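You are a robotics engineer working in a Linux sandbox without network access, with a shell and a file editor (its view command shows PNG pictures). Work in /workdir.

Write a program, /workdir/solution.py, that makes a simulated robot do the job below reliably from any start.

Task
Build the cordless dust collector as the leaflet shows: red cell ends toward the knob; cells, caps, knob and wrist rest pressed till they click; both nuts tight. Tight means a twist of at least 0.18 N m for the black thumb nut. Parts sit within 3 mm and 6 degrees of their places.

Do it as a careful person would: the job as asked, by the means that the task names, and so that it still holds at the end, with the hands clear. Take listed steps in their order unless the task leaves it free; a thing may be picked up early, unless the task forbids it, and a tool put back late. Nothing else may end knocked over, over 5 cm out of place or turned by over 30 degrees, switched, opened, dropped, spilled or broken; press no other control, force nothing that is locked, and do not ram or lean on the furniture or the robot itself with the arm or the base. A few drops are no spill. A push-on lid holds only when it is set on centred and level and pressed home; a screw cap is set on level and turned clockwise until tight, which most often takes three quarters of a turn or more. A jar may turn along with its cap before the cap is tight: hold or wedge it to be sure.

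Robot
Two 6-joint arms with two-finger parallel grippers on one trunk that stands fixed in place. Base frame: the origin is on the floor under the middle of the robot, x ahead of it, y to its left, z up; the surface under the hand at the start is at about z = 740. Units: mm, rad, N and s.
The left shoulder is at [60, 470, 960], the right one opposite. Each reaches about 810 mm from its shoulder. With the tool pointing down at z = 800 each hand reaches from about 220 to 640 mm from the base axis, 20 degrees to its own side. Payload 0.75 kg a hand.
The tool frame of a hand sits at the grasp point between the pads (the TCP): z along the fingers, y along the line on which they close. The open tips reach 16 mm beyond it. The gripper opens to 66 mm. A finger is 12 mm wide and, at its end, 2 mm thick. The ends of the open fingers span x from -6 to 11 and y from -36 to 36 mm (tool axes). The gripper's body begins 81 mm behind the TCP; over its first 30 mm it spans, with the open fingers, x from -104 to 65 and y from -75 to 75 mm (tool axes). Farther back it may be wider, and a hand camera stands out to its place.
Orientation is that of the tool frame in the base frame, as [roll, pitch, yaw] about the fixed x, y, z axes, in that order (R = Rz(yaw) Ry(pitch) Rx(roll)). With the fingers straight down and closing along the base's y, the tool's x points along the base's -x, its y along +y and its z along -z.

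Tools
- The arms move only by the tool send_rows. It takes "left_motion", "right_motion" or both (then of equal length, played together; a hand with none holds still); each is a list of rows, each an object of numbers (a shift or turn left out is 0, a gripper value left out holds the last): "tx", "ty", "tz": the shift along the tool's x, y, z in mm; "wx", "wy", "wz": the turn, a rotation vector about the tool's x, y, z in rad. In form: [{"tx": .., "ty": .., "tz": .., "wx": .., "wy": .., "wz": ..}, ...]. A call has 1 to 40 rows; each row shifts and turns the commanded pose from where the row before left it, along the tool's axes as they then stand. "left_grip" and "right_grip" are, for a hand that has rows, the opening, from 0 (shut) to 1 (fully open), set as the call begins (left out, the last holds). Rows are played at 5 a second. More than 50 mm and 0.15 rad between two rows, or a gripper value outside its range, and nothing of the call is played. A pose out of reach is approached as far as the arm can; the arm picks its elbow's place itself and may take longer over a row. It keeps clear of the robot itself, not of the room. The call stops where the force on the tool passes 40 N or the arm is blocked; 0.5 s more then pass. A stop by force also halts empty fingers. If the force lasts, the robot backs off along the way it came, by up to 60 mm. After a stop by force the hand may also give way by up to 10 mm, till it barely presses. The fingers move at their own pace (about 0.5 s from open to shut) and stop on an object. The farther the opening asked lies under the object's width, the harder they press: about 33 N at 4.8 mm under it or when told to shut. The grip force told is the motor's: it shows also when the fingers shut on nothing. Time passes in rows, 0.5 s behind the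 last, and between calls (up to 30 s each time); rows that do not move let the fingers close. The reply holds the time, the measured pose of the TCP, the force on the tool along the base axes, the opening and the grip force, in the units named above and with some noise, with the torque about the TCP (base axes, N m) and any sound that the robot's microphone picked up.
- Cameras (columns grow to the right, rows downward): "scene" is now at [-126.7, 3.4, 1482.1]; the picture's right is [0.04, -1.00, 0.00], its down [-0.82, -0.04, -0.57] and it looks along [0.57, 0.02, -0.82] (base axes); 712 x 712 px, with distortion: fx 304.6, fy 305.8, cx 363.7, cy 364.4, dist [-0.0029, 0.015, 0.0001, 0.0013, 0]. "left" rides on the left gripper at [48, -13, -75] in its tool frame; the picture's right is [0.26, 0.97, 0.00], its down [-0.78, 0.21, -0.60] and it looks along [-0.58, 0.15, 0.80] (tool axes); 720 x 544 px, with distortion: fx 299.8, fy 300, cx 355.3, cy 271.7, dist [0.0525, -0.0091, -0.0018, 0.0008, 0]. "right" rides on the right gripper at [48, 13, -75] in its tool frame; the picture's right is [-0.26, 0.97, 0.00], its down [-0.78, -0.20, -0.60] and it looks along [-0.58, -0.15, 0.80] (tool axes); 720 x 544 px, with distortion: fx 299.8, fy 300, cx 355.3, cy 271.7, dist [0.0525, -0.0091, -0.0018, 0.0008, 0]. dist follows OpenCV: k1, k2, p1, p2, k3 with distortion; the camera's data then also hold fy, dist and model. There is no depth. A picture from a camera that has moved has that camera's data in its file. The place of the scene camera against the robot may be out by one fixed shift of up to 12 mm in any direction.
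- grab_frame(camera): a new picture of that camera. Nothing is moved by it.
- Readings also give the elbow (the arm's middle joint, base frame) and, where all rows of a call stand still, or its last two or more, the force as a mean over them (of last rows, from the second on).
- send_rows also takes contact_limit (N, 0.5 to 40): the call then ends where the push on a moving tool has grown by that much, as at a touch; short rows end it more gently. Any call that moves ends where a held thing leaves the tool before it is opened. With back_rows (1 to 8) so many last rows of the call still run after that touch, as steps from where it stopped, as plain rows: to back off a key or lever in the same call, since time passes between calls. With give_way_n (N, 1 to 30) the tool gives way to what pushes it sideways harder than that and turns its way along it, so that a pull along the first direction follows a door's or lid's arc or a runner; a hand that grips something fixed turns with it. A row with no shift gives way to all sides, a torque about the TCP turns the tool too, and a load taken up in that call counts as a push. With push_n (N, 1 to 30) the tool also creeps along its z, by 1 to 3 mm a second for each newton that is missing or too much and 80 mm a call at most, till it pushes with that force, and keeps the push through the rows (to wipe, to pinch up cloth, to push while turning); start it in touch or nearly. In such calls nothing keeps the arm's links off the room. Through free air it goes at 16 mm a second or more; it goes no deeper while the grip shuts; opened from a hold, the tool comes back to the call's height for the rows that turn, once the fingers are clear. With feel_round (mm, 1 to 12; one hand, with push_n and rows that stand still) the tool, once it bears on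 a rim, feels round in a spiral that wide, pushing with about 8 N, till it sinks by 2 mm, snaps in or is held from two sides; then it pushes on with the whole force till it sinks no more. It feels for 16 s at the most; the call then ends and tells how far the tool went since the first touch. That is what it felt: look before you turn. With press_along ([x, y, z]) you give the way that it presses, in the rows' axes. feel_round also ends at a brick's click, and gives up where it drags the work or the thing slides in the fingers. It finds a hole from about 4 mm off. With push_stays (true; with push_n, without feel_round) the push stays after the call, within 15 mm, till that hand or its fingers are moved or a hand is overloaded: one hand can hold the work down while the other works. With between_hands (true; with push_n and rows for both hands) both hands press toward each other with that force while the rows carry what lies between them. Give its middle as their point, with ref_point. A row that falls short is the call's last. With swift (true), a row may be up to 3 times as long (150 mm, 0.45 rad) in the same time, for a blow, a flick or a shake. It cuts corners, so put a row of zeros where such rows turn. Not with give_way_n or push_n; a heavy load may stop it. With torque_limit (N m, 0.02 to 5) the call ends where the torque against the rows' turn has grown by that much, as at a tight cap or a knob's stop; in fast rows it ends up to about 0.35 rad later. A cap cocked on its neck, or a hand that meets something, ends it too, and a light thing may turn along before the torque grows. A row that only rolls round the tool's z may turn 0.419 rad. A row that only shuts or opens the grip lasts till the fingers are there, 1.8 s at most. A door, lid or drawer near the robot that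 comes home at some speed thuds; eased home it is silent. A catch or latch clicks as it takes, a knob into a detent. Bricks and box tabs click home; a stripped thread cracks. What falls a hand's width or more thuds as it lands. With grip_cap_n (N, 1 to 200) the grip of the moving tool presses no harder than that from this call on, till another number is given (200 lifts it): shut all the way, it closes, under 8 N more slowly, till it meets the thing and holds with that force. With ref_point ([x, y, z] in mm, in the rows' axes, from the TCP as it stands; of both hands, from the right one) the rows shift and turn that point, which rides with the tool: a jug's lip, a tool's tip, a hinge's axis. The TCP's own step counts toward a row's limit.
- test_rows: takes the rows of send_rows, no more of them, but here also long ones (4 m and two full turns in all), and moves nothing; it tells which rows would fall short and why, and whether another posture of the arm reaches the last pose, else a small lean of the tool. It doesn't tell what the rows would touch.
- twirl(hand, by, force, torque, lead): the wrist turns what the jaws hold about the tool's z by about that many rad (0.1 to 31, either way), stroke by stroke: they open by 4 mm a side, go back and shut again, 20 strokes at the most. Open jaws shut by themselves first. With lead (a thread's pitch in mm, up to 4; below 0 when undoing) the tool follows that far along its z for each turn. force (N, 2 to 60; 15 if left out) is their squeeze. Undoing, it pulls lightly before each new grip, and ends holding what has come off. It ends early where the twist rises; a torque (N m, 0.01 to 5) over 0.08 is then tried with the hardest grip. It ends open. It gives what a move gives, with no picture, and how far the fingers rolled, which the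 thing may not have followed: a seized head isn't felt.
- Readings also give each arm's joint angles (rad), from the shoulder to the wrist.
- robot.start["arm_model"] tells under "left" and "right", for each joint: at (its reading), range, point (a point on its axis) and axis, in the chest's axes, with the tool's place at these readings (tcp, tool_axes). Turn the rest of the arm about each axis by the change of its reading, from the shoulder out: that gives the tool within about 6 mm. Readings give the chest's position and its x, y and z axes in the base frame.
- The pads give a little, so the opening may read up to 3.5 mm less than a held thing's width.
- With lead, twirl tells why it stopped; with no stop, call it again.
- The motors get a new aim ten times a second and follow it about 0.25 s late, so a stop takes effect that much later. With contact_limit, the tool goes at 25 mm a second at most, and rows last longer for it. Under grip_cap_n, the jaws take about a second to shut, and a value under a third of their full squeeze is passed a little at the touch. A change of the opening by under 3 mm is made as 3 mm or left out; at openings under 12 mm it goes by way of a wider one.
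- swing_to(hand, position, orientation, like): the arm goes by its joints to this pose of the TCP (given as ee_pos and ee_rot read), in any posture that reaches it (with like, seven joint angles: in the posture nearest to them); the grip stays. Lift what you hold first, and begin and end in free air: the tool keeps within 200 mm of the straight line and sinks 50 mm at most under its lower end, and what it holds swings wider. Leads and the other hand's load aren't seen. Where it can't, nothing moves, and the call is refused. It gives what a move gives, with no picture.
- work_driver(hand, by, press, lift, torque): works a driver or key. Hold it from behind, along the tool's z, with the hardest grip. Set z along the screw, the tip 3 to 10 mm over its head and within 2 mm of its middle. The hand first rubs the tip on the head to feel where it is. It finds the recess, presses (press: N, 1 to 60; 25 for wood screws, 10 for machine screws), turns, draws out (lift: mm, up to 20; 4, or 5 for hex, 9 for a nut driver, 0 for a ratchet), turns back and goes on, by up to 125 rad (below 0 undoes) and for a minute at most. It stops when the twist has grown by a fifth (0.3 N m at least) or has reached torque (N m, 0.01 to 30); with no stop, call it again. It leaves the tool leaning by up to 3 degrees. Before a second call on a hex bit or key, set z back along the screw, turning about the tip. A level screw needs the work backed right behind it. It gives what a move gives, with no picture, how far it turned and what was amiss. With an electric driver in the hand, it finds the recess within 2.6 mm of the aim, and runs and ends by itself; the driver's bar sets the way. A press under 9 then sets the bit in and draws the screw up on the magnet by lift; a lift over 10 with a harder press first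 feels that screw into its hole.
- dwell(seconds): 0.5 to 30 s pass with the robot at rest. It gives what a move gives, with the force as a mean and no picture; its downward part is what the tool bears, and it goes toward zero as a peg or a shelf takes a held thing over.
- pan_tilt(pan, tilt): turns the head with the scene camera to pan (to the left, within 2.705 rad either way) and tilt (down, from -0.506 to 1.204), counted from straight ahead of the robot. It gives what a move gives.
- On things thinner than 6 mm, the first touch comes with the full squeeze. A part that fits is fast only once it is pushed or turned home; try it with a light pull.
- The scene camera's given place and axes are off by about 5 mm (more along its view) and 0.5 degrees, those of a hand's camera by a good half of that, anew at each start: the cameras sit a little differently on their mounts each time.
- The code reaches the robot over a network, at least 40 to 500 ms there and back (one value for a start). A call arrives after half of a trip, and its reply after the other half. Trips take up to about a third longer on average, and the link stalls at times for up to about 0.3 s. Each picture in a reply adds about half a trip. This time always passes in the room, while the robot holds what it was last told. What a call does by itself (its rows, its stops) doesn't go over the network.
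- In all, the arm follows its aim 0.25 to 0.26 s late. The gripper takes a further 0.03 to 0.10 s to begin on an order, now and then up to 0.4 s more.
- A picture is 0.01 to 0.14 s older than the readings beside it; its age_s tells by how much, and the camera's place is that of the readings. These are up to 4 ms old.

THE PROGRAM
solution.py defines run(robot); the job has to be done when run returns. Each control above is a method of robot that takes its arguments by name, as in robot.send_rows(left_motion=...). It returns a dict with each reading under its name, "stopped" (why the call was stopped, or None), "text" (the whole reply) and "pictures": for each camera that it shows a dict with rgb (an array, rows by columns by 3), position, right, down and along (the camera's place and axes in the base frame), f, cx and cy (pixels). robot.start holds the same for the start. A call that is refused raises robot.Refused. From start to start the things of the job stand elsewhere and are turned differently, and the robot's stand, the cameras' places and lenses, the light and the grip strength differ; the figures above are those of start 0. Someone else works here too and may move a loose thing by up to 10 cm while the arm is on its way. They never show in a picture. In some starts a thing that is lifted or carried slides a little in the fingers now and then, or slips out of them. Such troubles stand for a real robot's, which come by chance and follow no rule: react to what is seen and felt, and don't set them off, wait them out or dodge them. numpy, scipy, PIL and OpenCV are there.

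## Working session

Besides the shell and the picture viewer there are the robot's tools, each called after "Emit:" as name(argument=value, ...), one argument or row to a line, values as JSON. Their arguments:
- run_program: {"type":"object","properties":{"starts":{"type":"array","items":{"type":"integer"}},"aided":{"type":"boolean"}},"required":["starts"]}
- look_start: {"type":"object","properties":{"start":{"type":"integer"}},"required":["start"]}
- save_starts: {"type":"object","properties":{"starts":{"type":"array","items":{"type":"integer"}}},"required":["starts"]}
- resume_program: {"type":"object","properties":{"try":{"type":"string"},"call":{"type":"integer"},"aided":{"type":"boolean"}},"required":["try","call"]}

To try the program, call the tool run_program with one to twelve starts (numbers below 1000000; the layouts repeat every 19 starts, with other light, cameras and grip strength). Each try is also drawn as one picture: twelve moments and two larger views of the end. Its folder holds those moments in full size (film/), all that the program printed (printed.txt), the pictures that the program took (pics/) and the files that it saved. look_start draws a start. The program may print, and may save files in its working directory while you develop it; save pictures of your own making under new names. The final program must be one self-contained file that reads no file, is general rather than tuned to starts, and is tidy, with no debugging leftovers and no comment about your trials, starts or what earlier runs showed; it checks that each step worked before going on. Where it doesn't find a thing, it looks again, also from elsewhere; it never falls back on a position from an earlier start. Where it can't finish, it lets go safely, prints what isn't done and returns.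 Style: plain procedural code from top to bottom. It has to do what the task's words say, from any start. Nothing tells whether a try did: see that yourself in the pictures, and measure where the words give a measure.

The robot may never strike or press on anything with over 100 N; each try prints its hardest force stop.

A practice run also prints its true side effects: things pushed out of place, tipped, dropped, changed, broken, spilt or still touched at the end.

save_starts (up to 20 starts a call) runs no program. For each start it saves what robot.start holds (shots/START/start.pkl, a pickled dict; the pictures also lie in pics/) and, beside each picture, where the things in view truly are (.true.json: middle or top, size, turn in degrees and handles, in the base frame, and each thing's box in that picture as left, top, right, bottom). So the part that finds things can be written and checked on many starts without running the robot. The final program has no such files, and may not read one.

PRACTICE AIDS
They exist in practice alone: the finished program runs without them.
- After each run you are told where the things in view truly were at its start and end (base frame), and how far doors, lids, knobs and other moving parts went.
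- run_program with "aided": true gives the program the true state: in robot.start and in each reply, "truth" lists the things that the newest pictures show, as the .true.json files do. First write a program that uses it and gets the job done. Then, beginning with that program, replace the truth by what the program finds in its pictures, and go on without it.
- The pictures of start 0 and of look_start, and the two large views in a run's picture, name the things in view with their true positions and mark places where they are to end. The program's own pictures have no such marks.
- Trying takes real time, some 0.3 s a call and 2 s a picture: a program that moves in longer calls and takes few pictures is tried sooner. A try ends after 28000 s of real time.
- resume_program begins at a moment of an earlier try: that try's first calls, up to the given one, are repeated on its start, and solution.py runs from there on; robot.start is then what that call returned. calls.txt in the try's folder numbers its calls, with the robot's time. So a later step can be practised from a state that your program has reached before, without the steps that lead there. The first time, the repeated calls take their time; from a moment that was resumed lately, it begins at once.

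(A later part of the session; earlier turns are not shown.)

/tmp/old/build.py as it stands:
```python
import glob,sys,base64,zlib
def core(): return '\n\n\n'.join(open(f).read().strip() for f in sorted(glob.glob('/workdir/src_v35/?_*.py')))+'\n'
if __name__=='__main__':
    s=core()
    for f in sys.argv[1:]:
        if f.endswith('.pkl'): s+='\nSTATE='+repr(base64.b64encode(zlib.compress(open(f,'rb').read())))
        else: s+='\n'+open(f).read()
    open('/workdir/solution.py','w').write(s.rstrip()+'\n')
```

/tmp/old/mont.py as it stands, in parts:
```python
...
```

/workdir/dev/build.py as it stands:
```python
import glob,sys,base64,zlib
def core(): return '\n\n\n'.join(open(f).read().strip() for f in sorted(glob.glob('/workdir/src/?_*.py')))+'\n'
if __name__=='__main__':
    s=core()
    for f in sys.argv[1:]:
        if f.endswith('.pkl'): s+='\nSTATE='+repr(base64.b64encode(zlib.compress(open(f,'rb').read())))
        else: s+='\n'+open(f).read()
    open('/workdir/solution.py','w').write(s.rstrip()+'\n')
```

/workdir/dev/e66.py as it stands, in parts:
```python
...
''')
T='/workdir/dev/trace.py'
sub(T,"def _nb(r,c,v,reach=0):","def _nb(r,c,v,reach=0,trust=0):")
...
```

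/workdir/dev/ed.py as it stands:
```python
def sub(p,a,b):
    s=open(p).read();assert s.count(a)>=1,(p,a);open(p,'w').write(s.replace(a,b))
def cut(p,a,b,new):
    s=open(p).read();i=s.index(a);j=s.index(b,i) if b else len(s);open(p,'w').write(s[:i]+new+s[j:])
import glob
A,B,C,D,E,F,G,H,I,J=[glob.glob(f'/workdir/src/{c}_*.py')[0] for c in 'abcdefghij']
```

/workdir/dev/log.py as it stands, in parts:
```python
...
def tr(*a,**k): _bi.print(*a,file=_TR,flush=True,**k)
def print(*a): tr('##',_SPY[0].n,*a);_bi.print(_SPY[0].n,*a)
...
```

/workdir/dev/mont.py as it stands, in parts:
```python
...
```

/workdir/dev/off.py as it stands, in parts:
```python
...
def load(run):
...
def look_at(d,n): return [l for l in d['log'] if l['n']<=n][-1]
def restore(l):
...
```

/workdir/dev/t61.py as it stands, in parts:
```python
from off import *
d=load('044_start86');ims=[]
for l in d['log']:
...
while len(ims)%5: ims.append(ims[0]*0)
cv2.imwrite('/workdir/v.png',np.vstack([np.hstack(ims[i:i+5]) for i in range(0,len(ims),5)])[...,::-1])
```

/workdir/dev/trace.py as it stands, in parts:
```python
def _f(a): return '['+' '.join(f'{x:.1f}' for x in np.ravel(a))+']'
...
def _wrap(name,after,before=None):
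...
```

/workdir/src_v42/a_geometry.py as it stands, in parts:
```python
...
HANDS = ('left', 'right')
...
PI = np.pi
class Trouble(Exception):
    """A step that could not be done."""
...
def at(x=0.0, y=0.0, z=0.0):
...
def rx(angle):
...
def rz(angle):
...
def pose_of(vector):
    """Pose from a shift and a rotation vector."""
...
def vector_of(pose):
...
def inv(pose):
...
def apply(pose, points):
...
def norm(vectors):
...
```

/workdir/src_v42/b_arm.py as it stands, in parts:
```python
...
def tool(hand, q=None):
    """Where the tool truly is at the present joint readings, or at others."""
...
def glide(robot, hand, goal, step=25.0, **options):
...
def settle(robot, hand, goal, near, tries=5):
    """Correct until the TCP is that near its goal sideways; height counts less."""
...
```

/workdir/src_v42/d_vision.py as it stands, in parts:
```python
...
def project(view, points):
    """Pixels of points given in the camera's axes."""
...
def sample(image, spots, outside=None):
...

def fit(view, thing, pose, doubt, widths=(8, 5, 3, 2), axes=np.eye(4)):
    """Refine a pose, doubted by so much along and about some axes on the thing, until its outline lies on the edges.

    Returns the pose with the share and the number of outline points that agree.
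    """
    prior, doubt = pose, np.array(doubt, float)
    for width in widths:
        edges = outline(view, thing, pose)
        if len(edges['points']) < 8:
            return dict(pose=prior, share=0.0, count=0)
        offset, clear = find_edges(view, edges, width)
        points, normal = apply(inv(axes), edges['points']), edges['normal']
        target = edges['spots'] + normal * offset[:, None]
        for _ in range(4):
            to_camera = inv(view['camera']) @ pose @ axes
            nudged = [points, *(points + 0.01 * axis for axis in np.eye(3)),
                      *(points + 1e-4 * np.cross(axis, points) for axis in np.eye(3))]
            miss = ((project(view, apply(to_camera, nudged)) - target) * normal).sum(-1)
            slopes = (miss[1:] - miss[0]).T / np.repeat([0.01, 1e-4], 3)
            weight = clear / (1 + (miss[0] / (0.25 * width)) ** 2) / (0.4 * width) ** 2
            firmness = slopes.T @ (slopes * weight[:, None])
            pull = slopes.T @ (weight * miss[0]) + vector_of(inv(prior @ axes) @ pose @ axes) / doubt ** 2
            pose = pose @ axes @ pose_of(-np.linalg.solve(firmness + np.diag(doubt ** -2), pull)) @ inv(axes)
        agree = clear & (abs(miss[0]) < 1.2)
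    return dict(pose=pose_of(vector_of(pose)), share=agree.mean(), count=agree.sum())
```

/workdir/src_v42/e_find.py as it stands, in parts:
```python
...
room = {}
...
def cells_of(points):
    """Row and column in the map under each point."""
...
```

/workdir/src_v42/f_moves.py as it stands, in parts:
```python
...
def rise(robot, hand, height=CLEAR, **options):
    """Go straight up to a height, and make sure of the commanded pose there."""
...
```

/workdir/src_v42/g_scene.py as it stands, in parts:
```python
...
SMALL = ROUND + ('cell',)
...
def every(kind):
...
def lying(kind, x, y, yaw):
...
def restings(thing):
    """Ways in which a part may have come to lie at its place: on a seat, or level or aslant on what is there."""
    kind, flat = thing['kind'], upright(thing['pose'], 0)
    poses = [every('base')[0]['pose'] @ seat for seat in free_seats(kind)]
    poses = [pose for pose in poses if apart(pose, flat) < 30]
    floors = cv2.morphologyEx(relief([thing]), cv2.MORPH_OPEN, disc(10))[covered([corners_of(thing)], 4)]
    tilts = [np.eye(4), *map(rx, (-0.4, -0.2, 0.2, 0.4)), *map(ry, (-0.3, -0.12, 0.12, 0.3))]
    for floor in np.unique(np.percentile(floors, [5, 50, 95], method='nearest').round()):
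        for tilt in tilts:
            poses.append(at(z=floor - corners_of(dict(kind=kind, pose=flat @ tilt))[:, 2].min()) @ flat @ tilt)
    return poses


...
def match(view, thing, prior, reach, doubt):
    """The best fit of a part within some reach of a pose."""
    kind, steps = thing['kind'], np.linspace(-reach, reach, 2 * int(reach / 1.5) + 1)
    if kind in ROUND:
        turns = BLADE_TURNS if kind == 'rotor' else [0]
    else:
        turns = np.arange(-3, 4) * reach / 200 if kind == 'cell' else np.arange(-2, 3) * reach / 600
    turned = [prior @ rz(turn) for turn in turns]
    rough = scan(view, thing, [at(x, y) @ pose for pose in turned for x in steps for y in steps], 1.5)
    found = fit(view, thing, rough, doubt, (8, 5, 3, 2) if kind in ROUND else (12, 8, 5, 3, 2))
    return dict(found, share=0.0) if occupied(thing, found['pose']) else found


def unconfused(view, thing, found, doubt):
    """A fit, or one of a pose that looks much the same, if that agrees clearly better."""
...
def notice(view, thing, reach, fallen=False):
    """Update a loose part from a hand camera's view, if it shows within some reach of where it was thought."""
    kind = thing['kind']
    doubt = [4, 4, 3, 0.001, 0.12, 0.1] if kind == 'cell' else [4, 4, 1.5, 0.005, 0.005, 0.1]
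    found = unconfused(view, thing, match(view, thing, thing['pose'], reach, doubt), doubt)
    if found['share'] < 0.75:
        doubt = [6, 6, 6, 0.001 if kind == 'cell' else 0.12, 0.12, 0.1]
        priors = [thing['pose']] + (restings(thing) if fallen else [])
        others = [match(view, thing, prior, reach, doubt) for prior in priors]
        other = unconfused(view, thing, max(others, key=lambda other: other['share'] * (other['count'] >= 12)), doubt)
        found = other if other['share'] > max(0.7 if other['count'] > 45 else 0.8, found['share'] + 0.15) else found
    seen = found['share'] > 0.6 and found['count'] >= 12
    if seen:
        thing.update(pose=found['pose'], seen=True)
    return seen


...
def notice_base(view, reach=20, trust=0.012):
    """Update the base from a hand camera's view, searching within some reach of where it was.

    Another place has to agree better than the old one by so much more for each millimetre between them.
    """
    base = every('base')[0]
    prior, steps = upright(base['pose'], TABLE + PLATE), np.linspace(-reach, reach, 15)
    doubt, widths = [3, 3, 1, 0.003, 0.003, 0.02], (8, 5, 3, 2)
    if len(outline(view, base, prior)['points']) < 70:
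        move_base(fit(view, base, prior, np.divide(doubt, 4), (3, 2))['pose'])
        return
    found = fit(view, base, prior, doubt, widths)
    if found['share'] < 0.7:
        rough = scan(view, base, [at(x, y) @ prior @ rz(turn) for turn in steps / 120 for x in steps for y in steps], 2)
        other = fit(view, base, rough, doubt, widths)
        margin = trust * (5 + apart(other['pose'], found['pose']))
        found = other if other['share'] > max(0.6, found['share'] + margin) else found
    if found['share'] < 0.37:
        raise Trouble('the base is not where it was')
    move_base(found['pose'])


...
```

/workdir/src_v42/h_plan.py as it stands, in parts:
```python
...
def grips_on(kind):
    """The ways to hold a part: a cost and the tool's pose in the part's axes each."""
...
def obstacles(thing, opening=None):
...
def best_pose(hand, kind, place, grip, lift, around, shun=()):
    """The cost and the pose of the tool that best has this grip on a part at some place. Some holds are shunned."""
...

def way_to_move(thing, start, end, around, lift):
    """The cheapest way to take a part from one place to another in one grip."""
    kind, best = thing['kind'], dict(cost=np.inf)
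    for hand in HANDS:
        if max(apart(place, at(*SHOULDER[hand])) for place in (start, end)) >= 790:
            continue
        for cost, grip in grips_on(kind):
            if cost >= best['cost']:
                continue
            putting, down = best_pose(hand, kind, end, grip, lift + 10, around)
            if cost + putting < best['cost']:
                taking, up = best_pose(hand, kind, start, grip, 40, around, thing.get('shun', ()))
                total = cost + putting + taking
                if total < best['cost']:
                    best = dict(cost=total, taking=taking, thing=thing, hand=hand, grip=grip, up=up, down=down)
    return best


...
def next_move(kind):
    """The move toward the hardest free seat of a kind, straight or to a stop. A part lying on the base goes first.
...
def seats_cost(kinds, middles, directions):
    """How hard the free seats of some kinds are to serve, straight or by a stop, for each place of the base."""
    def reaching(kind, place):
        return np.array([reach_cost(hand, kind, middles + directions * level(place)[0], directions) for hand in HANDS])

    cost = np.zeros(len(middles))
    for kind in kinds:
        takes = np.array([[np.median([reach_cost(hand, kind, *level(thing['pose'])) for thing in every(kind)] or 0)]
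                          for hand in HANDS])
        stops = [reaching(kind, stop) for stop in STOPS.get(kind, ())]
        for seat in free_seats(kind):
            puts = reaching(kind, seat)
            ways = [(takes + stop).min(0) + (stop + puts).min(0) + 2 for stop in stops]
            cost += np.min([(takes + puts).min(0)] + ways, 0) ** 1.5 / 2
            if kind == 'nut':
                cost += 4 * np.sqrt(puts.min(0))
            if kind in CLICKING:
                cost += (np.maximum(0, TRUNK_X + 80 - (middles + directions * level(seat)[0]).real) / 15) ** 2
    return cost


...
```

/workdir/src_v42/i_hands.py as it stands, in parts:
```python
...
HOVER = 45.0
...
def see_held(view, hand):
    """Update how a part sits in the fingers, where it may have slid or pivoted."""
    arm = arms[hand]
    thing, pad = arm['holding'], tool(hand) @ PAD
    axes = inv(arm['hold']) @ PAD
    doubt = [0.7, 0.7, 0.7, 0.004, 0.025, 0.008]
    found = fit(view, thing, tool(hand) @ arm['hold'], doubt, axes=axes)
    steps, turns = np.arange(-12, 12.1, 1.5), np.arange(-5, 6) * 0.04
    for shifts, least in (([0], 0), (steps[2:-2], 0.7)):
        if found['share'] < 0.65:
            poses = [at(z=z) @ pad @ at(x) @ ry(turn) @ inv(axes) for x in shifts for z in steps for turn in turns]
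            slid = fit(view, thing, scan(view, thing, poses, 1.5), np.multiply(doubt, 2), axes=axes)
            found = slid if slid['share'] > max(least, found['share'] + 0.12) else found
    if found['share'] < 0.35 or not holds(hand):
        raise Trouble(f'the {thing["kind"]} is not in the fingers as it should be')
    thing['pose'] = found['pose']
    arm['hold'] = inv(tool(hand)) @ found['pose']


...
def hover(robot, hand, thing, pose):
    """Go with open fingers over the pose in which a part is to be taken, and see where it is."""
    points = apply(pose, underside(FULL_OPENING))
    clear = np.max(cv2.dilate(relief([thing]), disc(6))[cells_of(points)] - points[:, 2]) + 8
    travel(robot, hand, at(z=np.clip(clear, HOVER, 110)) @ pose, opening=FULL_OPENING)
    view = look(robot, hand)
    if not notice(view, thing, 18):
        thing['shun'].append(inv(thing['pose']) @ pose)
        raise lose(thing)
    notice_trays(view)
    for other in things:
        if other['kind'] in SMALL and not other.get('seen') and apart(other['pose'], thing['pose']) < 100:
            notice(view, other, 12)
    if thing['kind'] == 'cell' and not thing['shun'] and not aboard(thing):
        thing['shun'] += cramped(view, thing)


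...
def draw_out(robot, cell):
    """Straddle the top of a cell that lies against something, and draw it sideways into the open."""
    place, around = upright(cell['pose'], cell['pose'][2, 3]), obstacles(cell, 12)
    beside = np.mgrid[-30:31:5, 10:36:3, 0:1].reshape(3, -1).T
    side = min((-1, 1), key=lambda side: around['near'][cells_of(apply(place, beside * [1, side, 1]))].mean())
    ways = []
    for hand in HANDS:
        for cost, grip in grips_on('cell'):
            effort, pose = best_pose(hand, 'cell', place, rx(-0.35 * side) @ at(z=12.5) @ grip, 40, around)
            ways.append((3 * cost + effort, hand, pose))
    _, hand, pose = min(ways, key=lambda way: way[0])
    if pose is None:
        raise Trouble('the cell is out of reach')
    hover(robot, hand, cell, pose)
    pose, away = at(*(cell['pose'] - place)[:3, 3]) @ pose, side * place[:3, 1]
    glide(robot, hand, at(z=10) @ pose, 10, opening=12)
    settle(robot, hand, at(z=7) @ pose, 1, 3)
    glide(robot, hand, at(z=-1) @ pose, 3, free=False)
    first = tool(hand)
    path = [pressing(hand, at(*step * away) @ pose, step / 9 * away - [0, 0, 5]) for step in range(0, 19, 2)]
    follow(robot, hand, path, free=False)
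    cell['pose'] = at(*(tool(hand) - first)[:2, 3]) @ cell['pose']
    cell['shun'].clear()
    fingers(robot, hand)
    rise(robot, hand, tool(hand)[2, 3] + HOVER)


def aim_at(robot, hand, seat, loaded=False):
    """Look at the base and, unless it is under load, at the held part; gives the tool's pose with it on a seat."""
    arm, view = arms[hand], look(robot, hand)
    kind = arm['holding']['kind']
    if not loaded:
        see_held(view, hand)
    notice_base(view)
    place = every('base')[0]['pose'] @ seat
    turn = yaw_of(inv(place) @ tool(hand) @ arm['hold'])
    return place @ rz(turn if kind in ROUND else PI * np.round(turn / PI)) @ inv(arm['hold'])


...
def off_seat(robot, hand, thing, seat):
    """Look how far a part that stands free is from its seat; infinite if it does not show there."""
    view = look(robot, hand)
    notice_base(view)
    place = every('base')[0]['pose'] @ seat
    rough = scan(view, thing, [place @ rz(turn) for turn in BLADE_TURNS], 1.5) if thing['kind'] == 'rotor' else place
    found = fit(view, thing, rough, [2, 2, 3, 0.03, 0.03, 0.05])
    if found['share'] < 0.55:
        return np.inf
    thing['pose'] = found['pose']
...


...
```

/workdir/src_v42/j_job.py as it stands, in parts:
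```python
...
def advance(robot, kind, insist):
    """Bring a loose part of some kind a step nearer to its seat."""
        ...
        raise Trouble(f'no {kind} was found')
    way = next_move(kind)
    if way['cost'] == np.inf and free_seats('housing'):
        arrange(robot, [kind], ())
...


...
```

```bash
cd /workdir; echo ==== 89; grep -B14 -A6 '^## .*\(out of reach\|not home\)' runs/044_start89/trace.txt | cut -c1-170;  grep -B32 -A16 '^## .*not go in' runs/044_start89/trace.txt | cut -c1-170; echo === 85;  grep -B8 -A12 '^## .*not shut' runs/044_start85/trace.txt | cut -c1-170
```

```text
==== 89
 SEARCHED 69 rotor ['[636.0 -254.0 740.0]', '[560.0 -110.0 744.0]', '[507.5 -187.3 745.5]']
PLAN rotor cost 2.6 right lean 0 along 0 [507.5 -187.3] -> stop [-86.0 40.0] call 69 t 155.8
  tray [1.0 -3.5 0.0 0.0 0.0 -0.0]
PLAN rotor cost 0.1 left lean 0 along 0 [359.8 -9.5] ->  [-86.0 40.0] call 86 t 178.7
 grasp 95 [-1.7 0.1 -1.6 -0.1 0.4 -0.1] 25.0
  held 0.84/137 [0.9 0.3 -0.3 -0.0 -2.1 0.9]
  push 5 107 [1.6 0.1 24.8] -> [-0.0 1.0 19.1] F [0.8 -1.3 2.2]
  push 4 110 [0.9 -0.1 0.4] -> [0.9 -0.1 0.3] F [-1.2 0.1 10.2]
  off_seat 114 rotor 0.9 0.89/86 [0.3 -0.1 0.8 -0.1 0.0 -0.2] 
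CP 114 install rotor
PLAN rotor cost 1.8 right lean 27 along 0 [636.0 -254.0] ->  [-18.0 40.0] call 114 t 221.7
  push 5 134 [1.8 -0.4 24.2] -> [1.8 -0.1 24.1] F [4.0 7.5 8.4]
  TEXT 135 the right : [1.0, 2.6, -0.5]
  held 0.70/82 [2.6 1.7 0.9 6.0 -9.9 -0.5]
## 139 Trying again: a pose is out of reach.
PLAN rotor cost 1.8 right lean 27 along 0 [559.0 -114.2] ->  [-18.0 40.0] call 153 t 301.3
 notice 156 rotor True 0.69/121 [559.0 -114.2 746.0] [-0.4 -0.5 0.1] tilt 0.0
  held 0.65/99 [-0.8 -1.0 -0.9 0.4 -1.1 1.3]
  push 5 172 [0.6 -1.0 24.1] -> [-1.3 -2.4 19.1] F [-1.5 -1.0 4.2]
  push 4 176 [-0.3 -0.2 -0.1] -> [-0.2 -0.3 -0.2] F [0.9 3.8 6.8]
  off_seat 180 rotor 0.6 0.75/77 [-0.0 -0.1 0.4 0.3 -0.2 4.5] 
--
  push 26 282 [-1.1 -1.0 0.0] -> [-3.0 -4.2 -5.2] F [-1.4 -1.9 22.8]
  push 32 283 [-3.0 -4.2 -5.2] -> [-3.0 -4.3 -5.4] F [6.9 10.0 26.1]
  off_seat 287 cap 2.4 1.00/28 [-1.3 -0.4 2.4 -0.1 -0.0 0.1] 
  push 10 293 [-0.6 0.5 13.6] -> [-3.1 -3.2 9.4] F [-4.0 -5.3 9.2]
  push 18 294 [-3.1 -3.2 9.4] -> [-4.5 -5.3 7.6] F [3.7 8.0 18.1]
  push 26 295 [-4.5 -5.3 7.6] -> [-4.6 -6.0 7.5] F [0.5 -0.5 25.0]
  push 32 296 [-4.6 -6.0 7.5] -> [-4.5 -6.2 7.3] F [6.9 13.4 29.8]
  poked 298 False
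  off_seat 299 cap 1.7 0.89/17 [-1.3 -1.1 0.9 0.2 -0.0 -0.2] 
  push 10 303 [0.8 0.3 12.0] -> [0.5 -3.6 10.4] F [3.8 6.4 12.0]
  push 18 304 [0.5 -3.6 10.4] -> [-0.1 -7.0 8.5] F [-2.8 -7.9 18.6]
  push 26 305 [-0.1 -7.0 8.5] -> [0.0 -7.2 8.4] F [3.7 5.5 26.4]
  push 32 306 [0.0 -7.2 8.4] -> [-0.3 -8.7 7.6] F [-3.2 -7.8 28.2]
  poked 308 False
## 308 Trying again: the cap is not home.
PLAN cap cost -3.3 left lean 0 along 0 [371.3 112.3] -> stop [-18.0 40.0] call 313 t 532.7
  tray [-2.5 -9.7 0.0 0.0 0.0 0.4]
PLAN cap cost 0.1 left lean 1 along 0 [355.6 -14.2] ->  [-18.0 40.0] call 333 t 557.6
  tray [-0.2 9.1 0.0 0.0 0.0 -0.1]
 grasp 340 [1.1 0.9 -1.7 0.2 0.0 0.0] 16.8
  push 5 352 [1.5 -0.5 6.8] -> [1.1 -0.1 6.7] F [1.1 -2.0 12.2]
  TEXT 719 row 28 (left hand): the torque grew by the amount asked
  stroke 719 h 1.1 0.85/44 turned 4.67 True tq 0.08 -0.34 moved [-0.1 1.9 -0.6] base [334.8 86.6 -74.3]
 grasp 729 [1.0 0.1 0.5 -0.0 -0.1 -0.2] 24.2
  stroke 731 h 0.4 0.79/42 turned 0.12 True tq 0.51 0.56 moved [0.2 -0.5 -0.2] base [334.5 86.7 -74.2]
CP 733 install nut
PLAN nut cost 16.6 right lean 8 along 0 [348.0 -362.0] ->  [94.5 40.0] call 733 t 1249.8
 notice 737 nut True 1.00/46 [348.0 -362.0 740.0] [6.1 -7.8 0.9] tilt 0.0
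  tray [2.8 7.3 0.0 0.0 0.0 -0.2]
 grasp 744 [0.0 0.3 0.1 -0.1 0.2 0.3] 24.6
  held 0.98/45 [-0.7 -1.5 -0.9 -2.3 0.6 -0.0]
  base 0.52/103 [-0.8 0.8 0.8 -0.5 0.1 0.2]
  base 0.51/96 [0.4 0.2 -0.3 -0.0 -0.1 0.0]
  push 5 753 [1.1 0.2 12.9] -> [1.8 -0.6 12.7] F [1.4 3.2 6.5]
  TEXT 754 the right : [-0.4, -0.5, -1.0]
  base 0.50/89 [-0.1 0.3 0.2 0.1 0.1 0.1]
  held 0.83/35 [-0.6 -1.9 1.2 -9.1 2.6 -0.1]
  base 0.51/91 [-0.0 -0.1 0.1 -0.1 -0.0 -0.0]
  push 5 764 [0.1 0.4 12.6] -> [0.1 0.5 12.6] F [3.0 2.4 11.4]
  TEXT 765 the right : [-3.5, -2.2, -6.4] | row 3 (right hand): sank
  base 0.55/87 [0.9 1.3 -0.8 0.3 -0.2 -0.3]
  base 0.60/104 [1.0 -2.2 -0.3 -0.2 -0.0 -0.7]
  push 5 773 [1.0 1.4 13.2] -> [1.0 1.1 13.1] F [6.3 7.4 10.8]
  TEXT 774 the right : [-0.3, -4.4, -0.4]
  base 0.60/101 [-0.3 0.9 -0.4 -0.0 0.0 -0.1]
  base 0.40/78 [0.5 -0.3 0.8 0.2 -0.0 0.1]
  push 5 781 [0.5 1.2 12.5] -> [0.1 0.4 12.4] F [0.1 -0.9 8.0]
  TEXT 782 the right : [0.5, 3.0, -0.1]
  base 0.55/92 [-0.2 0.1 -0.6 -0.1 -0.0 -0.1]
  base 0.55/89 [-0.3 -0.3 0.6 -0.0 0.0 -0.0]
  push 5 792 [0.0 0.3 12.8] -> [0.3 0.4 12.7] F [2.2 2.2 9.6]
  TEXT 793 the right : [1.5, -0.1, -0.1]
  base 0.53/88 [-0.1 0.6 -0.8 -0.0 0.1 -0.1]
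## 796 Trying again: the nut does not go in.
PLAN nut cost 0.3 right lean 8 along 0 [355.3 -368.9] ->  [94.5 40.0] call 811 t 1433.5
 grasp 818 [0.1 0.3 -0.9 -0.1 0.0 -0.1] 24.2
  held 1.00/45 [-0.4 -0.9 -1.2 -2.2 0.6 0.0]
  base 0.55/143 [0.2 -0.3 0.2 -0.4 0.1 0.0]
  push 5 829 [-1.4 0.3 12.1] -> [-1.3 0.4 12.0] F [3.7 7.9 9.7]
  TEXT 830 the right : [-2.2, -2.8, -6.5] | row 3 (right hand): sank
  push 4 833 [-2.6 -0.8 5.5] -> [-2.5 -0.7 5.4] F [-0.2 -0.3 15.6]
STROKE left 0 5.74
 grasp 845 [0.1 0.7 -0.8 0.2 0.1 0.2] 25.0
  stroke 847 h 5.8 0.74/34 turned 5.60 False tq 0.12 0.12 moved [-0.2 -0.2 -1.1] base [333.9 83.8 -75.4]
 grasp 856 [-0.3 -0.3 -0.4 0.1 0.1 0.3] 24.6
  stroke 858 h 4.4 0.82/37 turned 5.60 False tq 0.12 0.12 moved [0.4 -0.2 -1.1] base [334.0 84.4 -75.2]
 grasp 868 [-0.0 -0.8 0.4 -0.2 -0.1 -0.1] 24.2
  stroke 870 h 3.8 0.78/35 turned 5.60 False tq 0.16 0.12 moved [0.7 0.5 -1.0] base [334.1 84.3 -75.2]
 grasp 880 [-0.4 0.3 -1.5 0.2 0.0 0.1] 25.0
  stroke 882 h 2.6 0.78/35 turned 5.60 False tq 0.14 0.13 moved [0.1 -0.2 -1.1] base [334.1 84.2 -75.2]
=== 85
CP 67 install rotor
PLAN rotor cost 0.1 right lean 0 along 0 [598.4 -375.8] ->  [-18.0 40.0] call 67 t 122.2
  push 5 86 [-0.5 0.4 24.6] -> [-1.1 -0.8 15.0] F [-7.1 -6.2 2.9]
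  push 4 88 [-0.9 -0.4 0.4] -> [-0.9 -0.4 0.4] F [-4.6 -3.9 7.9]
  off_seat 92 rotor 0.8 0.77/78 [0.1 -0.0 0.7 0.1 -0.2 -0.9] 
CP 92 install rotor
PLAN rotor cost 1.2 right lean 21 along 0 [696.0 -334.0] ->  [50.0 40.0] call 92 t 151.3
 notice 95 rotor True 0.82/141 [696.0 -334.0 740.0] [2.1 9.5 -1.5] tilt 0.0
## 99 Trying again: the fingers did not shut on the rotor.
PLAN rotor cost 2.6 right lean 27 along 0 [698.1 -324.5] ->  [50.0 40.0] call 104 t 173.4
 notice 106 rotor False 0.00/0 [698.1 -324.5 738.5] [0.0 0.0 0.0] tilt 0.0
## 106 Trying again: the rotor is not where it was.
 confirm 113 rotor False 0.05/6 [698.1 -324.5 738.5] [0.0 0.0 0.0] tilt 0.0
 confirm 117 rotor True 0.88/96 [748.0 -396.0 740.0] [4.4 0.5 -0.5] tilt 0.0
 SEARCHED 117 rotor ['[752.4 -395.5 739.5]']
PLAN rotor cost 3.1 right lean 32 along 0 [752.4 -395.5] ->  [50.0 40.0] call 117 t 199.5
 notice 119 rotor True 0.69/122 [752.4 -395.5 739.5] [1.0 1.0 -1.4] tilt 0.0
 replan
PLAN rotor cost 3.6 right lean 37 along 0 [753.3 -394.5] ->  [50.0 40.0] call 119 t 202.0
 notice 122 rotor True 0.68/110 [753.3 -394.5 738.1] [-0.2 0.7 -0.3] tilt 0.0
 grasp 127 [2.7 1.7 3.0 0.3 -0.2 0.2] 24.1
```

```bash
cd /workdir; ls runs | wc -l; grep -h "Trying again" runs/0{3,4}*/printed.txt | sed 's/^[0-9]* //' | sort | uniq -c | sort -rn; echo; for f in runs/0{2,3,4}*/trace.txt; do grep -H -A8 -E '^## .*the (cap|knob|nut|rotor) slipped' $f | grep -E '##|confirm|SEARCHED' | cut -c6-150; done | head -80
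```

```text
105
     40 Trying again: the fingers did not get down beside the cell.
     33 Trying again: the nut is not where it was.
     27 Trying again: the base is not where it was.
     25 Trying again: let go on purpose.
     15 Trying again: the rotor is not where it was.
     12 Trying again: the left camera could not make out the base.
     12 Trying again: the fingers did not get down beside the nut.
     11 Trying again: the cell slipped out.
      9 Trying again: the fingers did not shut on the cell.
      8 Trying again: the grille is not where it was.
      8 Trying again: the grille does not go in.
      7 Trying again: the rest cannot be brought to its place.
      7 Trying again: the knob is not where it was.
      7 Trying again: the housing is not where it was.
      7 Trying again: a pose is out of reach.
      6 Trying again: the nut does not show on its stud.
      5 Trying again: the cell does not go in.
      4 Trying again: the rotor is not in the fingers as it should be.
      3 Trying again: the rotor needs another grip.
      3 Trying again: the rest is not home.
      3 Trying again: the fingers did not get down beside the base.
      3 Trying again: the cell is not where it was.
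      3 Trying again: no rest was found.
      2 Trying again: the rotor is not home.
      2 Trying again: the rest is not where it was.
      2 Trying again: the nut is not in the fingers as it should be.
      2 Trying again: the knob is not home.
      2 Trying again: the housing slipped out.
      2 Trying again: the grille slipped out.
      2 Trying again: the fingers did not shut on the rotor.
      2 Trying again: the fingers did not get down beside the rotor.
      2 Trying again: the cell is not in the fingers as it should be.
      2 Trying again: no nut was found.
      1 Trying again: the rotor slipped out.
      1 Trying again: the rest does not go in.
      1 Trying again: the nut does not go in.
      1 Trying again: the left arm was stopped: stopped in row 5 (left hand): the force on the tool passed its limit at 40 N (the readings are from after the stop); the commanded pose is now the measured one.
      1 Trying again: the left arm was stopped: stopped in row 4 (left hand): the force on the tool passed its limit at 40 N (the readings are from after the stop); the commanded pose is now the measured one.
      1 Trying again: the left arm was stopped: stopped in row 3 (left hand): the force on the tool passed its limit at 40 N (the readings are from after the stop); the commanded pose is now the measured one.
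      1 Trying again: the housing does not go in.
      1 Trying again: the fingers did not get down beside the knob.
      1 Trying again: the fingers did not get down beside the cap.
      1 Trying again: the cell needs another grip.
      1 Trying again: the cell is not home.
      1 Trying again: the cap is not where it was.
      1 Trying again: the cap is not home.

044_start89/trace.txt:## 56 Trying again: the rotor slipped out.
044_start89/trace.txt- confirm 65 rotor False 0.22/26 [481.8 -152.7 744.0] [0.0 0.0 0.0] tilt 0.0
044_start89/trace.txt- confirm 69 rotor True 0.91/119 [506.0 -190.0 744.0] [1.5 2.7 1.5] tilt 0.0
044_start89/trace.txt- SEARCHED 69 rotor ['[636.0 -254.0 740.0]', '[560.0 -110.0 744.0]', '[507.5 -187.3 745.5]']grep: runs/02*/trace.txt: No such file or directory
```

```bash
cd /workdir/dev; cat > t63.py <<'EOF'
from off import *
d=load('044_start86');ims=[]
for l in d['log']:
    if 478<=l['n']<=1300 and l['cam']!='scene':
        v=restore(l)
        p=apply(inv(v['camera']),[[613,-372,757.]])[0]
        u=project(v,p[None])[0]
        if 20<p[2]<330 and 30<u[0]<v['rgb'].shape[1]-30 and 30<u[1]<v['rgb'].shape[0]-30 and norm(p[:2])<1.7*p[2] and not v['mask'][int(u[1]),int(u[0])]:
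            r=int(300*50/p[2]);im=cv2.resize(cv2.getRectSubPix(v['rgb'],(r,r),tuple(map(float,u))),(300,300),interpolation=cv2.INTER_CUBIC);im=(255*(im/255)**.6).astype(np.uint8);cv2.putText(im,str(l['n']),(5,25),0,.8,(255,0,0),2);ims.append(im)
ims=ims[:20]
while len(ims)%5: ims.append(ims[0]*0)
cv2.imwrite('/workdir/v.png',np.vstack([np.hstack(ims[i:i+5]) for i in range(0,len(ims),5)])[...,::-1])
EOF
python3 t63.py
```

```text
(no output)
```

View /workdir/v.png

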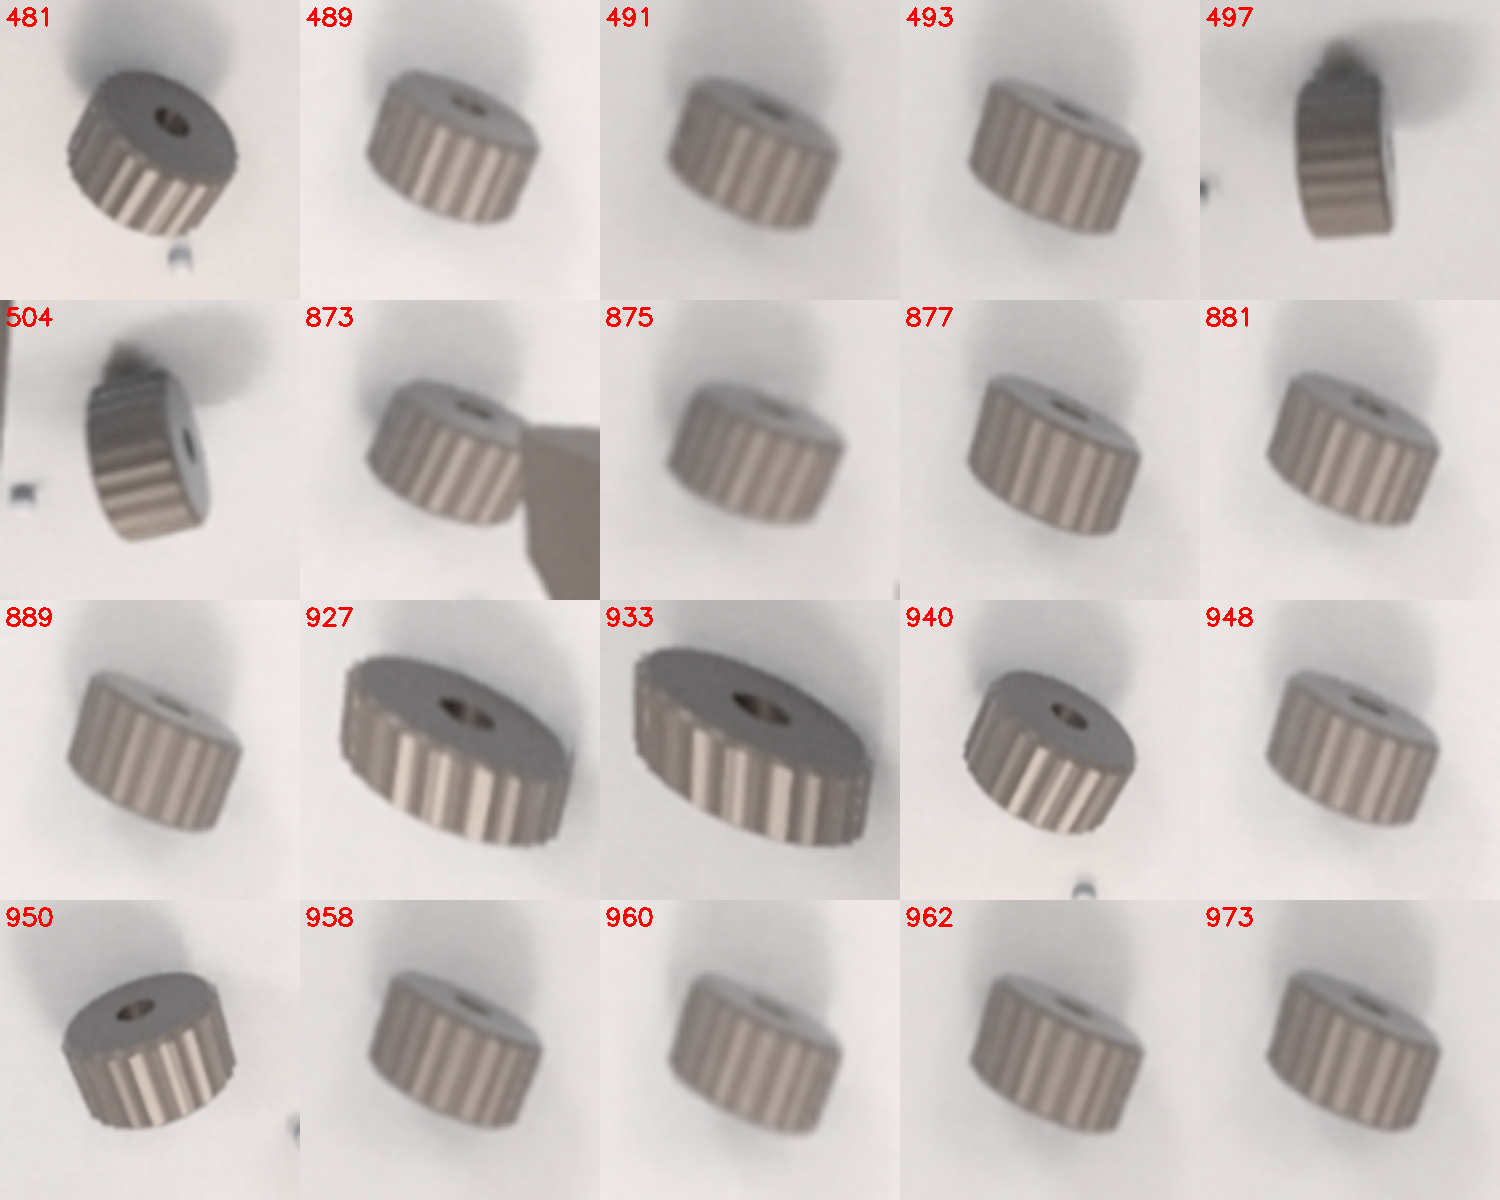

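```bash
cd /workdir; grep -h CALIB runs/04*/trace.txt | sort | awk '{print $2}' | uniq -c; cat > dev/e67.py <<'EOF'
from ed import *
sub(D,"""    Returns the pose with the share and the number of outline points that agree.
""","""    Returns the pose, the share and the number of outline points that agree, and a fair share that allows for glare.
""")
sub(D,"""            return dict(pose=prior, share=0.0, count=0)
""","""            return dict(pose=prior, share=0.0, count=0, fair=0.0)
""")
sub(D,"""    return dict(pose=pose_of(vector_of(pose)), share=agree.mean(), count=agree.sum())
""","""    fair = agree.mean() / (1 - 0.9 * np.mean(dazzled(view, edges) & ~agree))
    return dict(pose=pose_of(vector_of(pose)), share=agree.mean(), count=agree.sum(), fair=fair)
""")
sub(D,"""def fit(view, thing""",'''def dazzled(view, edges):
    """Which points on the outlines of pale colours have glaring white on both sides."""
    sides = sample(view['smooth'], np.array([edges['spots'] + step * edges['normal'] for step in (-2, 2)]))
    return (sides[..., :2] > 240).all((0, 2)) & np.isin(edges['colour'], ('white', 'mint', 'pink', 'face', 'steel'))


def fit(view, thing''')
sub(G,"return dict(found, share=0.0) if occupied","return dict(found, share=0.0, count=0) if occupied")
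cut(G,"    doubt = [4, 4, 3, 0.001, 0.12, 0.1] if kind","    if seen:\n","""    doubt = [4, 4, 3, 0.001, 0.12, 0.1] if kind == 'cell' else [4, 4, 1.5, 0.005, 0.005, 0.1]
    found = unconfused(view, thing, match(view, thing, thing['pose'], reach, doubt), doubt)
    if found['share'] < 0.6 and kind not in SMALL:
        unmoved = match(view, thing, thing['pose'], 0, doubt)
        found = unmoved if unmoved['fair'] > 0.6 else found
    if found['share'] < 0.75:
        doubt = [6, 6, 6, 0.001 if kind == 'cell' else 0.12, 0.12, 0.1]
        priors = [thing['pose']] + (restings(thing) if fallen else [])
        others = [match(view, thing, prior, reach, doubt) for prior in priors]
        other = unconfused(view, thing, max(others, key=lambda other: other['share'] * (other['count'] >= 12)), doubt)
        found = other if other['share'] > max(0.7 if other['count'] > 45 else 0.8, found['share'] + 0.15) else found
    seen = found['fair'] > 0.6 and found['count'] >= 12
""")
sub(G,"    if found['share'] < 0.37:","    if found['fair'] < 0.37:")
sub(I,"    if found['share'] < 0.35 or","    if found['fair'] < 0.35 or")
sub(I,"    if found['share'] < 0.55:","    if found['fair'] < 0.55:")
sub(G,'''on a seat, or level or aslant on what is there."""''','''on a seat, or level, aslant or on its rim."""''')
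sub(G,"""    for floor in np.unique(""","""    if kind == 'nut':
        tilts += [rz(turn) @ rx(PI / 2) @ at(z=-7) for turn in np.arange(8) * PI / 8]
    for floor in np.unique(""")
sub(H,"def way_to_move(",'''def easiest_hold(kind, place, change, around):
    """The hand and the pose that best serve for a grip on a part at some place, with the grip changed somehow."""
    ways = []
    for hand in HANDS:
        for cost, grip in grips_on(kind):
            effort, pose = best_pose(hand, kind, place, change @ grip, 40, around)
            ways.append((3 * cost + effort, hand, pose))
    _, hand, pose = min(ways, key=lambda way: way[0])
    if pose is None:
        raise Trouble(f'the {kind} is out of reach')
    return hand, pose


def way_to_move(''')
cut(I,"    ways = []\n    for hand in HANDS:\n        for cost, grip in grips_on('cell')","    hover(robot, hand, cell, pose)","""    hand, pose = easiest_hold('cell', place, rx(-0.35 * side) @ at(z=12.5), around)
""")
sub(I,"def aim_at(",'''def topple(robot, nut):
    """Push a nut that stands on its rim over with the shut fingertips, toward where there is more room."""
    middle, axis, around = apply(nut['pose'], [0, 0, 7]), nut['pose'][:3, 2] * [1, 1, 0], obstacles(nut, 6)
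    away = min((axis, -axis), key=lambda away: around['wide'][cells_of(middle + 22 * away)])
    hand, pose = easiest_hold('nut', at(*middle - 20 * away), at(z=4), around)
    hover(robot, hand, nut, pose)
    moved = at(*apply(nut['pose'], [0, 0, 7]) - middle)
    glide(robot, hand, at(z=12) @ moved @ pose, 10, opening=0)
    settle(robot, hand, moved @ pose, 1, 3)
    glide(robot, hand, at(*34 * away) @ moved @ pose, 4, free=False)
    nut['pose'] = moved @ at(*middle + 20 * away) @ at(z=-12.9)
    rise(robot, hand, tool(hand)[2, 3] + HOVER)


def aim_at(''')
sub(I,"        thing['shun'].append(inv(thing['pose']) @ pose)\n        raise lose","        thing.setdefault('shun', []).append(inv(thing['pose']) @ pose)\n        raise lose")
sub(J,"""    way = next_move(kind)
    if way['cost'] == np.inf and free""","""    for thing in every(kind):
        if kind == 'nut' and abs(thing['pose'][2, 2]) < 0.5:
            topple(robot, thing)
    way = next_move(kind)
    if way['cost'] == np.inf and free""")
open('/workdir/dev/trace.py','a').write("""_wrap('topple',lambda r,c,robot,t:tr(' TOPPLED',robot.n,_f(c[:3,3]),_f(c[:3,2]),'->',_f(t['pose'][:3,3])),lambda robot,t:t['pose'])
""")
EOF
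cd dev; python3 e67.py; cd ..; python3 dev/build.py; python3 dev/names.py; awk 'length>120' src/*.py; cat dev/log.py | head -50
cd dev; cat > t64.py <<'EOF'
from off import *
d=load('044_start86')
for n,p in ((493,(614,-372)),(877,(622,-362)),(881,(602,-370)),(889,(626,-374)),(948,(606,-370)),(958,(611,-370)),(495,(544,-448)),(884,(826,398)),(891,(696,-242)),(898,(604,6)),(906,(346,28)),(912,(552,566)),(918,(822,374)),(920,(788,406)),(969,(372,-4)),(996,(518,136)),(1000,(824,376))):
    l=look_at(d,n);v=restore(l);t=dict(kind='nut',pose=lying('nut',*p,0));t0=time.time()
    r=notice(v,t,20,True);f=fit(v,t,t['pose'],[1,1,1,.02,.02,.02])
    print(n,r,apply(t['pose'],[0,0,7]).round(1),t['pose'][:3,2],round(f['share'],2),f['count'],round(time.time()-t0,1))
d=load('044_start83')
for n in (337,345,347,355,361,363,371,373,381,387,389,397,399,407,413,416):
    l=look_at(d,n);v=restore(l)
    t=(every('housing') or [dict(kind='housing',pose=room['misses'][-1]['pose'])])[0]
    r=notice(v,t,18);print(n,r,t['pose'][:3,3].round(1))
EOF
python3 t64.py
```

```text
     33 10
unused top ['run']
import pickle as _pk, time as _tm, copy as _cp
np.set_printoptions(suppress=True,linewidth=170,precision=2)
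LOG=[];CALLS=[]
import builtins as _bi
_TR=open('trace.txt','w')
def tr(*a,**k): _bi.print(*a,file=_TR,flush=True,**k)
def print(*a): tr('##',_SPY[0].n,*a);_bi.print(_SPY[0].n,*a)
_SPY=[]
class Spy:
    def __init__(s,r): s.r=r;s.start=r.start;s.Refused=r.Refused;s.n=0;s.last=r.start;s.truth=r.start.get('truth');_SPY.append(s)
    def __getattr__(s,k):
        f=getattr(s.r,k)
        def g(**a):
            s.n+=1;r=f(**a)
            if r.get('truth'): s.truth=r['truth']
            if 'clock' in r: s.last=r
            CALLS.append(dict(n=s.n,name=k,args={a_:b for a_,b in a.items() if not a_.endswith('motion')},reply={a_:b for a_,b in r.items() if a_!='pictures'}))
            if k!='send_rows' and (r.get('stopped') or 'heard' in r.get('text','')): tr('  STOP',s.n,k,r.get('stopped'),[l for l in r['text'].split('\n') if 'heard' in l])
            return r
        return g
_look=look
def look(robot,camera):
    v=_look(robot,camera)
    LOG.append(dict(n=robot.n,cam=camera,misses=_cp.deepcopy(room['misses']),view={k:x for k,x in v.items() if k not in('smooth','rgb','mask')},arms=_cp.deepcopy(arms),things=_cp.deepcopy(things),truth=robot.truth,fits=[]))
    return v
_fit=fit
def fit(view,thing,pose,*a,**k):
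    r=_fit(view,thing,pose,*a,**k)
    if LOG: LOG[-1]['fits'].append(dict(i=[j for j,t in enumerate(things) if t is thing],kind=thing['kind'],prior=pose,**r))
    return r
def dump(**k): _pk.dump(dict(log=LOG,calls=CALLS,plays=PLAYS,room=room,**k),open('log.pkl','wb'))
_play=play
PLAYS=[]
def play(robot,hand,aims,opening=None,**o):
    q0=arms[hand]['q'].copy();r=_play(robot,hand,aims,opening,**o)
    PLAYS.append(dict(n=robot.n,hand=hand,q0=q0,aims=[joints_for(hand,a) for a in aims],q=arms[hand]['q'].copy(),force=arms[hand]['force'],stopped=r['stopped'],trim=arms[hand]['trim'],clock=r['clock'],text=r['text']))
    return r
493 True [ 612.8 -370.6  760.2] [ 0.89 -0.45 -0.06] 1.0 22 0.4
877 True [ 612.6 -370.5  760.8] [ 0.88 -0.47 -0.05] 1.0 23 0.4
881 True [ 611.6 -370.8  759.9] [ 0.89 -0.45 -0.05] 1.0 22 0.4
889 True [ 612.1 -370.7  760.2] [ 0.89 -0.45 -0.06] 1.0 22 0.4
948 True [ 611.9 -371.   758.8] [ 0.87 -0.48 -0.05] 1.0 22 0.4
958 True [ 612.1 -370.5  758.8] [ 0.87 -0.48 -0.06] 1.0 22 0.4
495 True [ 551.9 -440.9  751.2] [0. 0. 1.] 1.0 24 0.0
884 False [826. 398. 747.] [0. 0. 1.] 0.0 0 0.4
891 False [ 696. -242.  751.] [0. 0. 1.] 0.08 2 0.8
898 False [604.   6. 767.] [0. 0. 1.] 0.09 1 0.7
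906 False [346.  28. 767.] [0. 0. 1.] 0.0 0 0.5
912 False [552. 566. 747.] [0. 0. 1.] 0.24 7 0.4
918 False [822. 374. 747.] [0. 0. 1.] 0.19 5 0.4
920 False [788. 406. 747.] [0. 0. 1.] 0.19 5 0.4
969 False [372.  -4. 767.] [0. 0. 1.] 0.24 4 0.7
996 False [518. 136. 751.] [0. 0. 1.] 0.28 5 0.8
1000 False [824. 376. 747.] [0. 0. 1.] 0.15 4 0.4
337 True [600.7 264.9 739.5]
345 True [599.8 267.6 741. ]
347 True [599.  267.5 740.2]
355 False [599.8 267.6 741. ]
361 True [599.8 267.6 740.8]
363 True [599.4 267.1 740.7]
371 True [600.1 267.8 740.9]
373 True [599.3 267.  740.1]
381 False [600.1 267.8 740.9]
387 False [600.1 267.8 740.9]
389 True [599.1 267.2 741. ]
397 True [599.5 267.6 740.8]
399 True [599.4 267.1 740. ]
407 True [599.2 268.1 741.3]
413 True [599.4 268.4 740.6]
416 True [599.  267.5 740.8]
```

```bash
cd /workdir; sed -i "s/at(\*middle - 20 \* away), at(z=4), around/at(*middle - 20 * away), at(z=2), around/" src/i_hands.py; grep -n "easiest_hold('nut'" src/i_hands.py; bash dev/mk.sh runs/044_start86/cp_861.pkl
```

```text
144:    hand, pose = easiest_hold('nut', at(*middle - 20 * away), at(z=2), around)
built
```

Emit:
resume_program(
  try="044_start86",
  call=861,
)

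```text
start 86: the program ran to its end; ended at 1991 s after 157 calls; force stops 0; side effects: none; picture: runs/045_start86/film.png
truly, at the start (base frame, mm): collector base middle [533.0, -11.0, 793.0], turned -1.0 degrees; fan rotor middle [746.0, -387.0, 749.0], turned -169.0 degrees; fan rotor middle [649.0, -306.0, 753.0], turned -5.0 degrees; fan rotor middle [647.0, -447.0, 753.0], turned -90.0 degrees; fan housing middle [652.0, 250.0, 780.0], turned -94.0 degrees; pleated filter middle [540.0, 258.0, 764.0], turned -94.0 degrees; collector grille middle [433.0, 265.0, 760.0], turned -94.0 degrees; rotor cap middle [572.0, -252.0, 751.0], turned -90.0 degrees; rotor cap middle [572.0, -295.0, 751.0], turned -90.0 degrees; rotor cap middle [572.0, -338.0, 751.0], turned -90.0 degrees; battery cell middle [500.0, -272.0, 757.0], turned -90.0 degrees; battery cell middle [500.0, -360.0, 757.0], turned -90.0 degrees; battery cell middle [500.0, -448.0, 757.0], turned -90.0 degrees; black thumb nut middle [572.0, -382.0, 751.0], turned -90.0 degrees; black thumb nut middle [549.0, -438.0, 751.0], turned 170.0 degrees; wrist rest middle [412.0, -360.0, 767.0], turned -90.0 degrees
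truly, at the end (base frame, mm): collector base middle [470.0, 26.0, 793.0], turned 8.0 degrees; fan housing middle [447.0, 63.0, 796.0], turned 8.0 degrees; pleated filter middle [447.0, 63.0, 818.0], turned 8.0 degrees; collector grille middle [446.0, 63.0, 840.0], turned 8.0 degrees; black thumb nut middle [335.0, 48.0, 842.0], turned -5.0 degrees; black thumb nut middle [558.0, 78.0, 842.0], turned 118.0 degrees; wrist rest middle [459.0, -30.0, 783.0], turned -172.0 degrees; blue collector part tray middle [528.0, -370.0, 749.0], turned -92.0 degrees
865 Trying again: the nut is not where it was.
1015 The dust collector is built.
```

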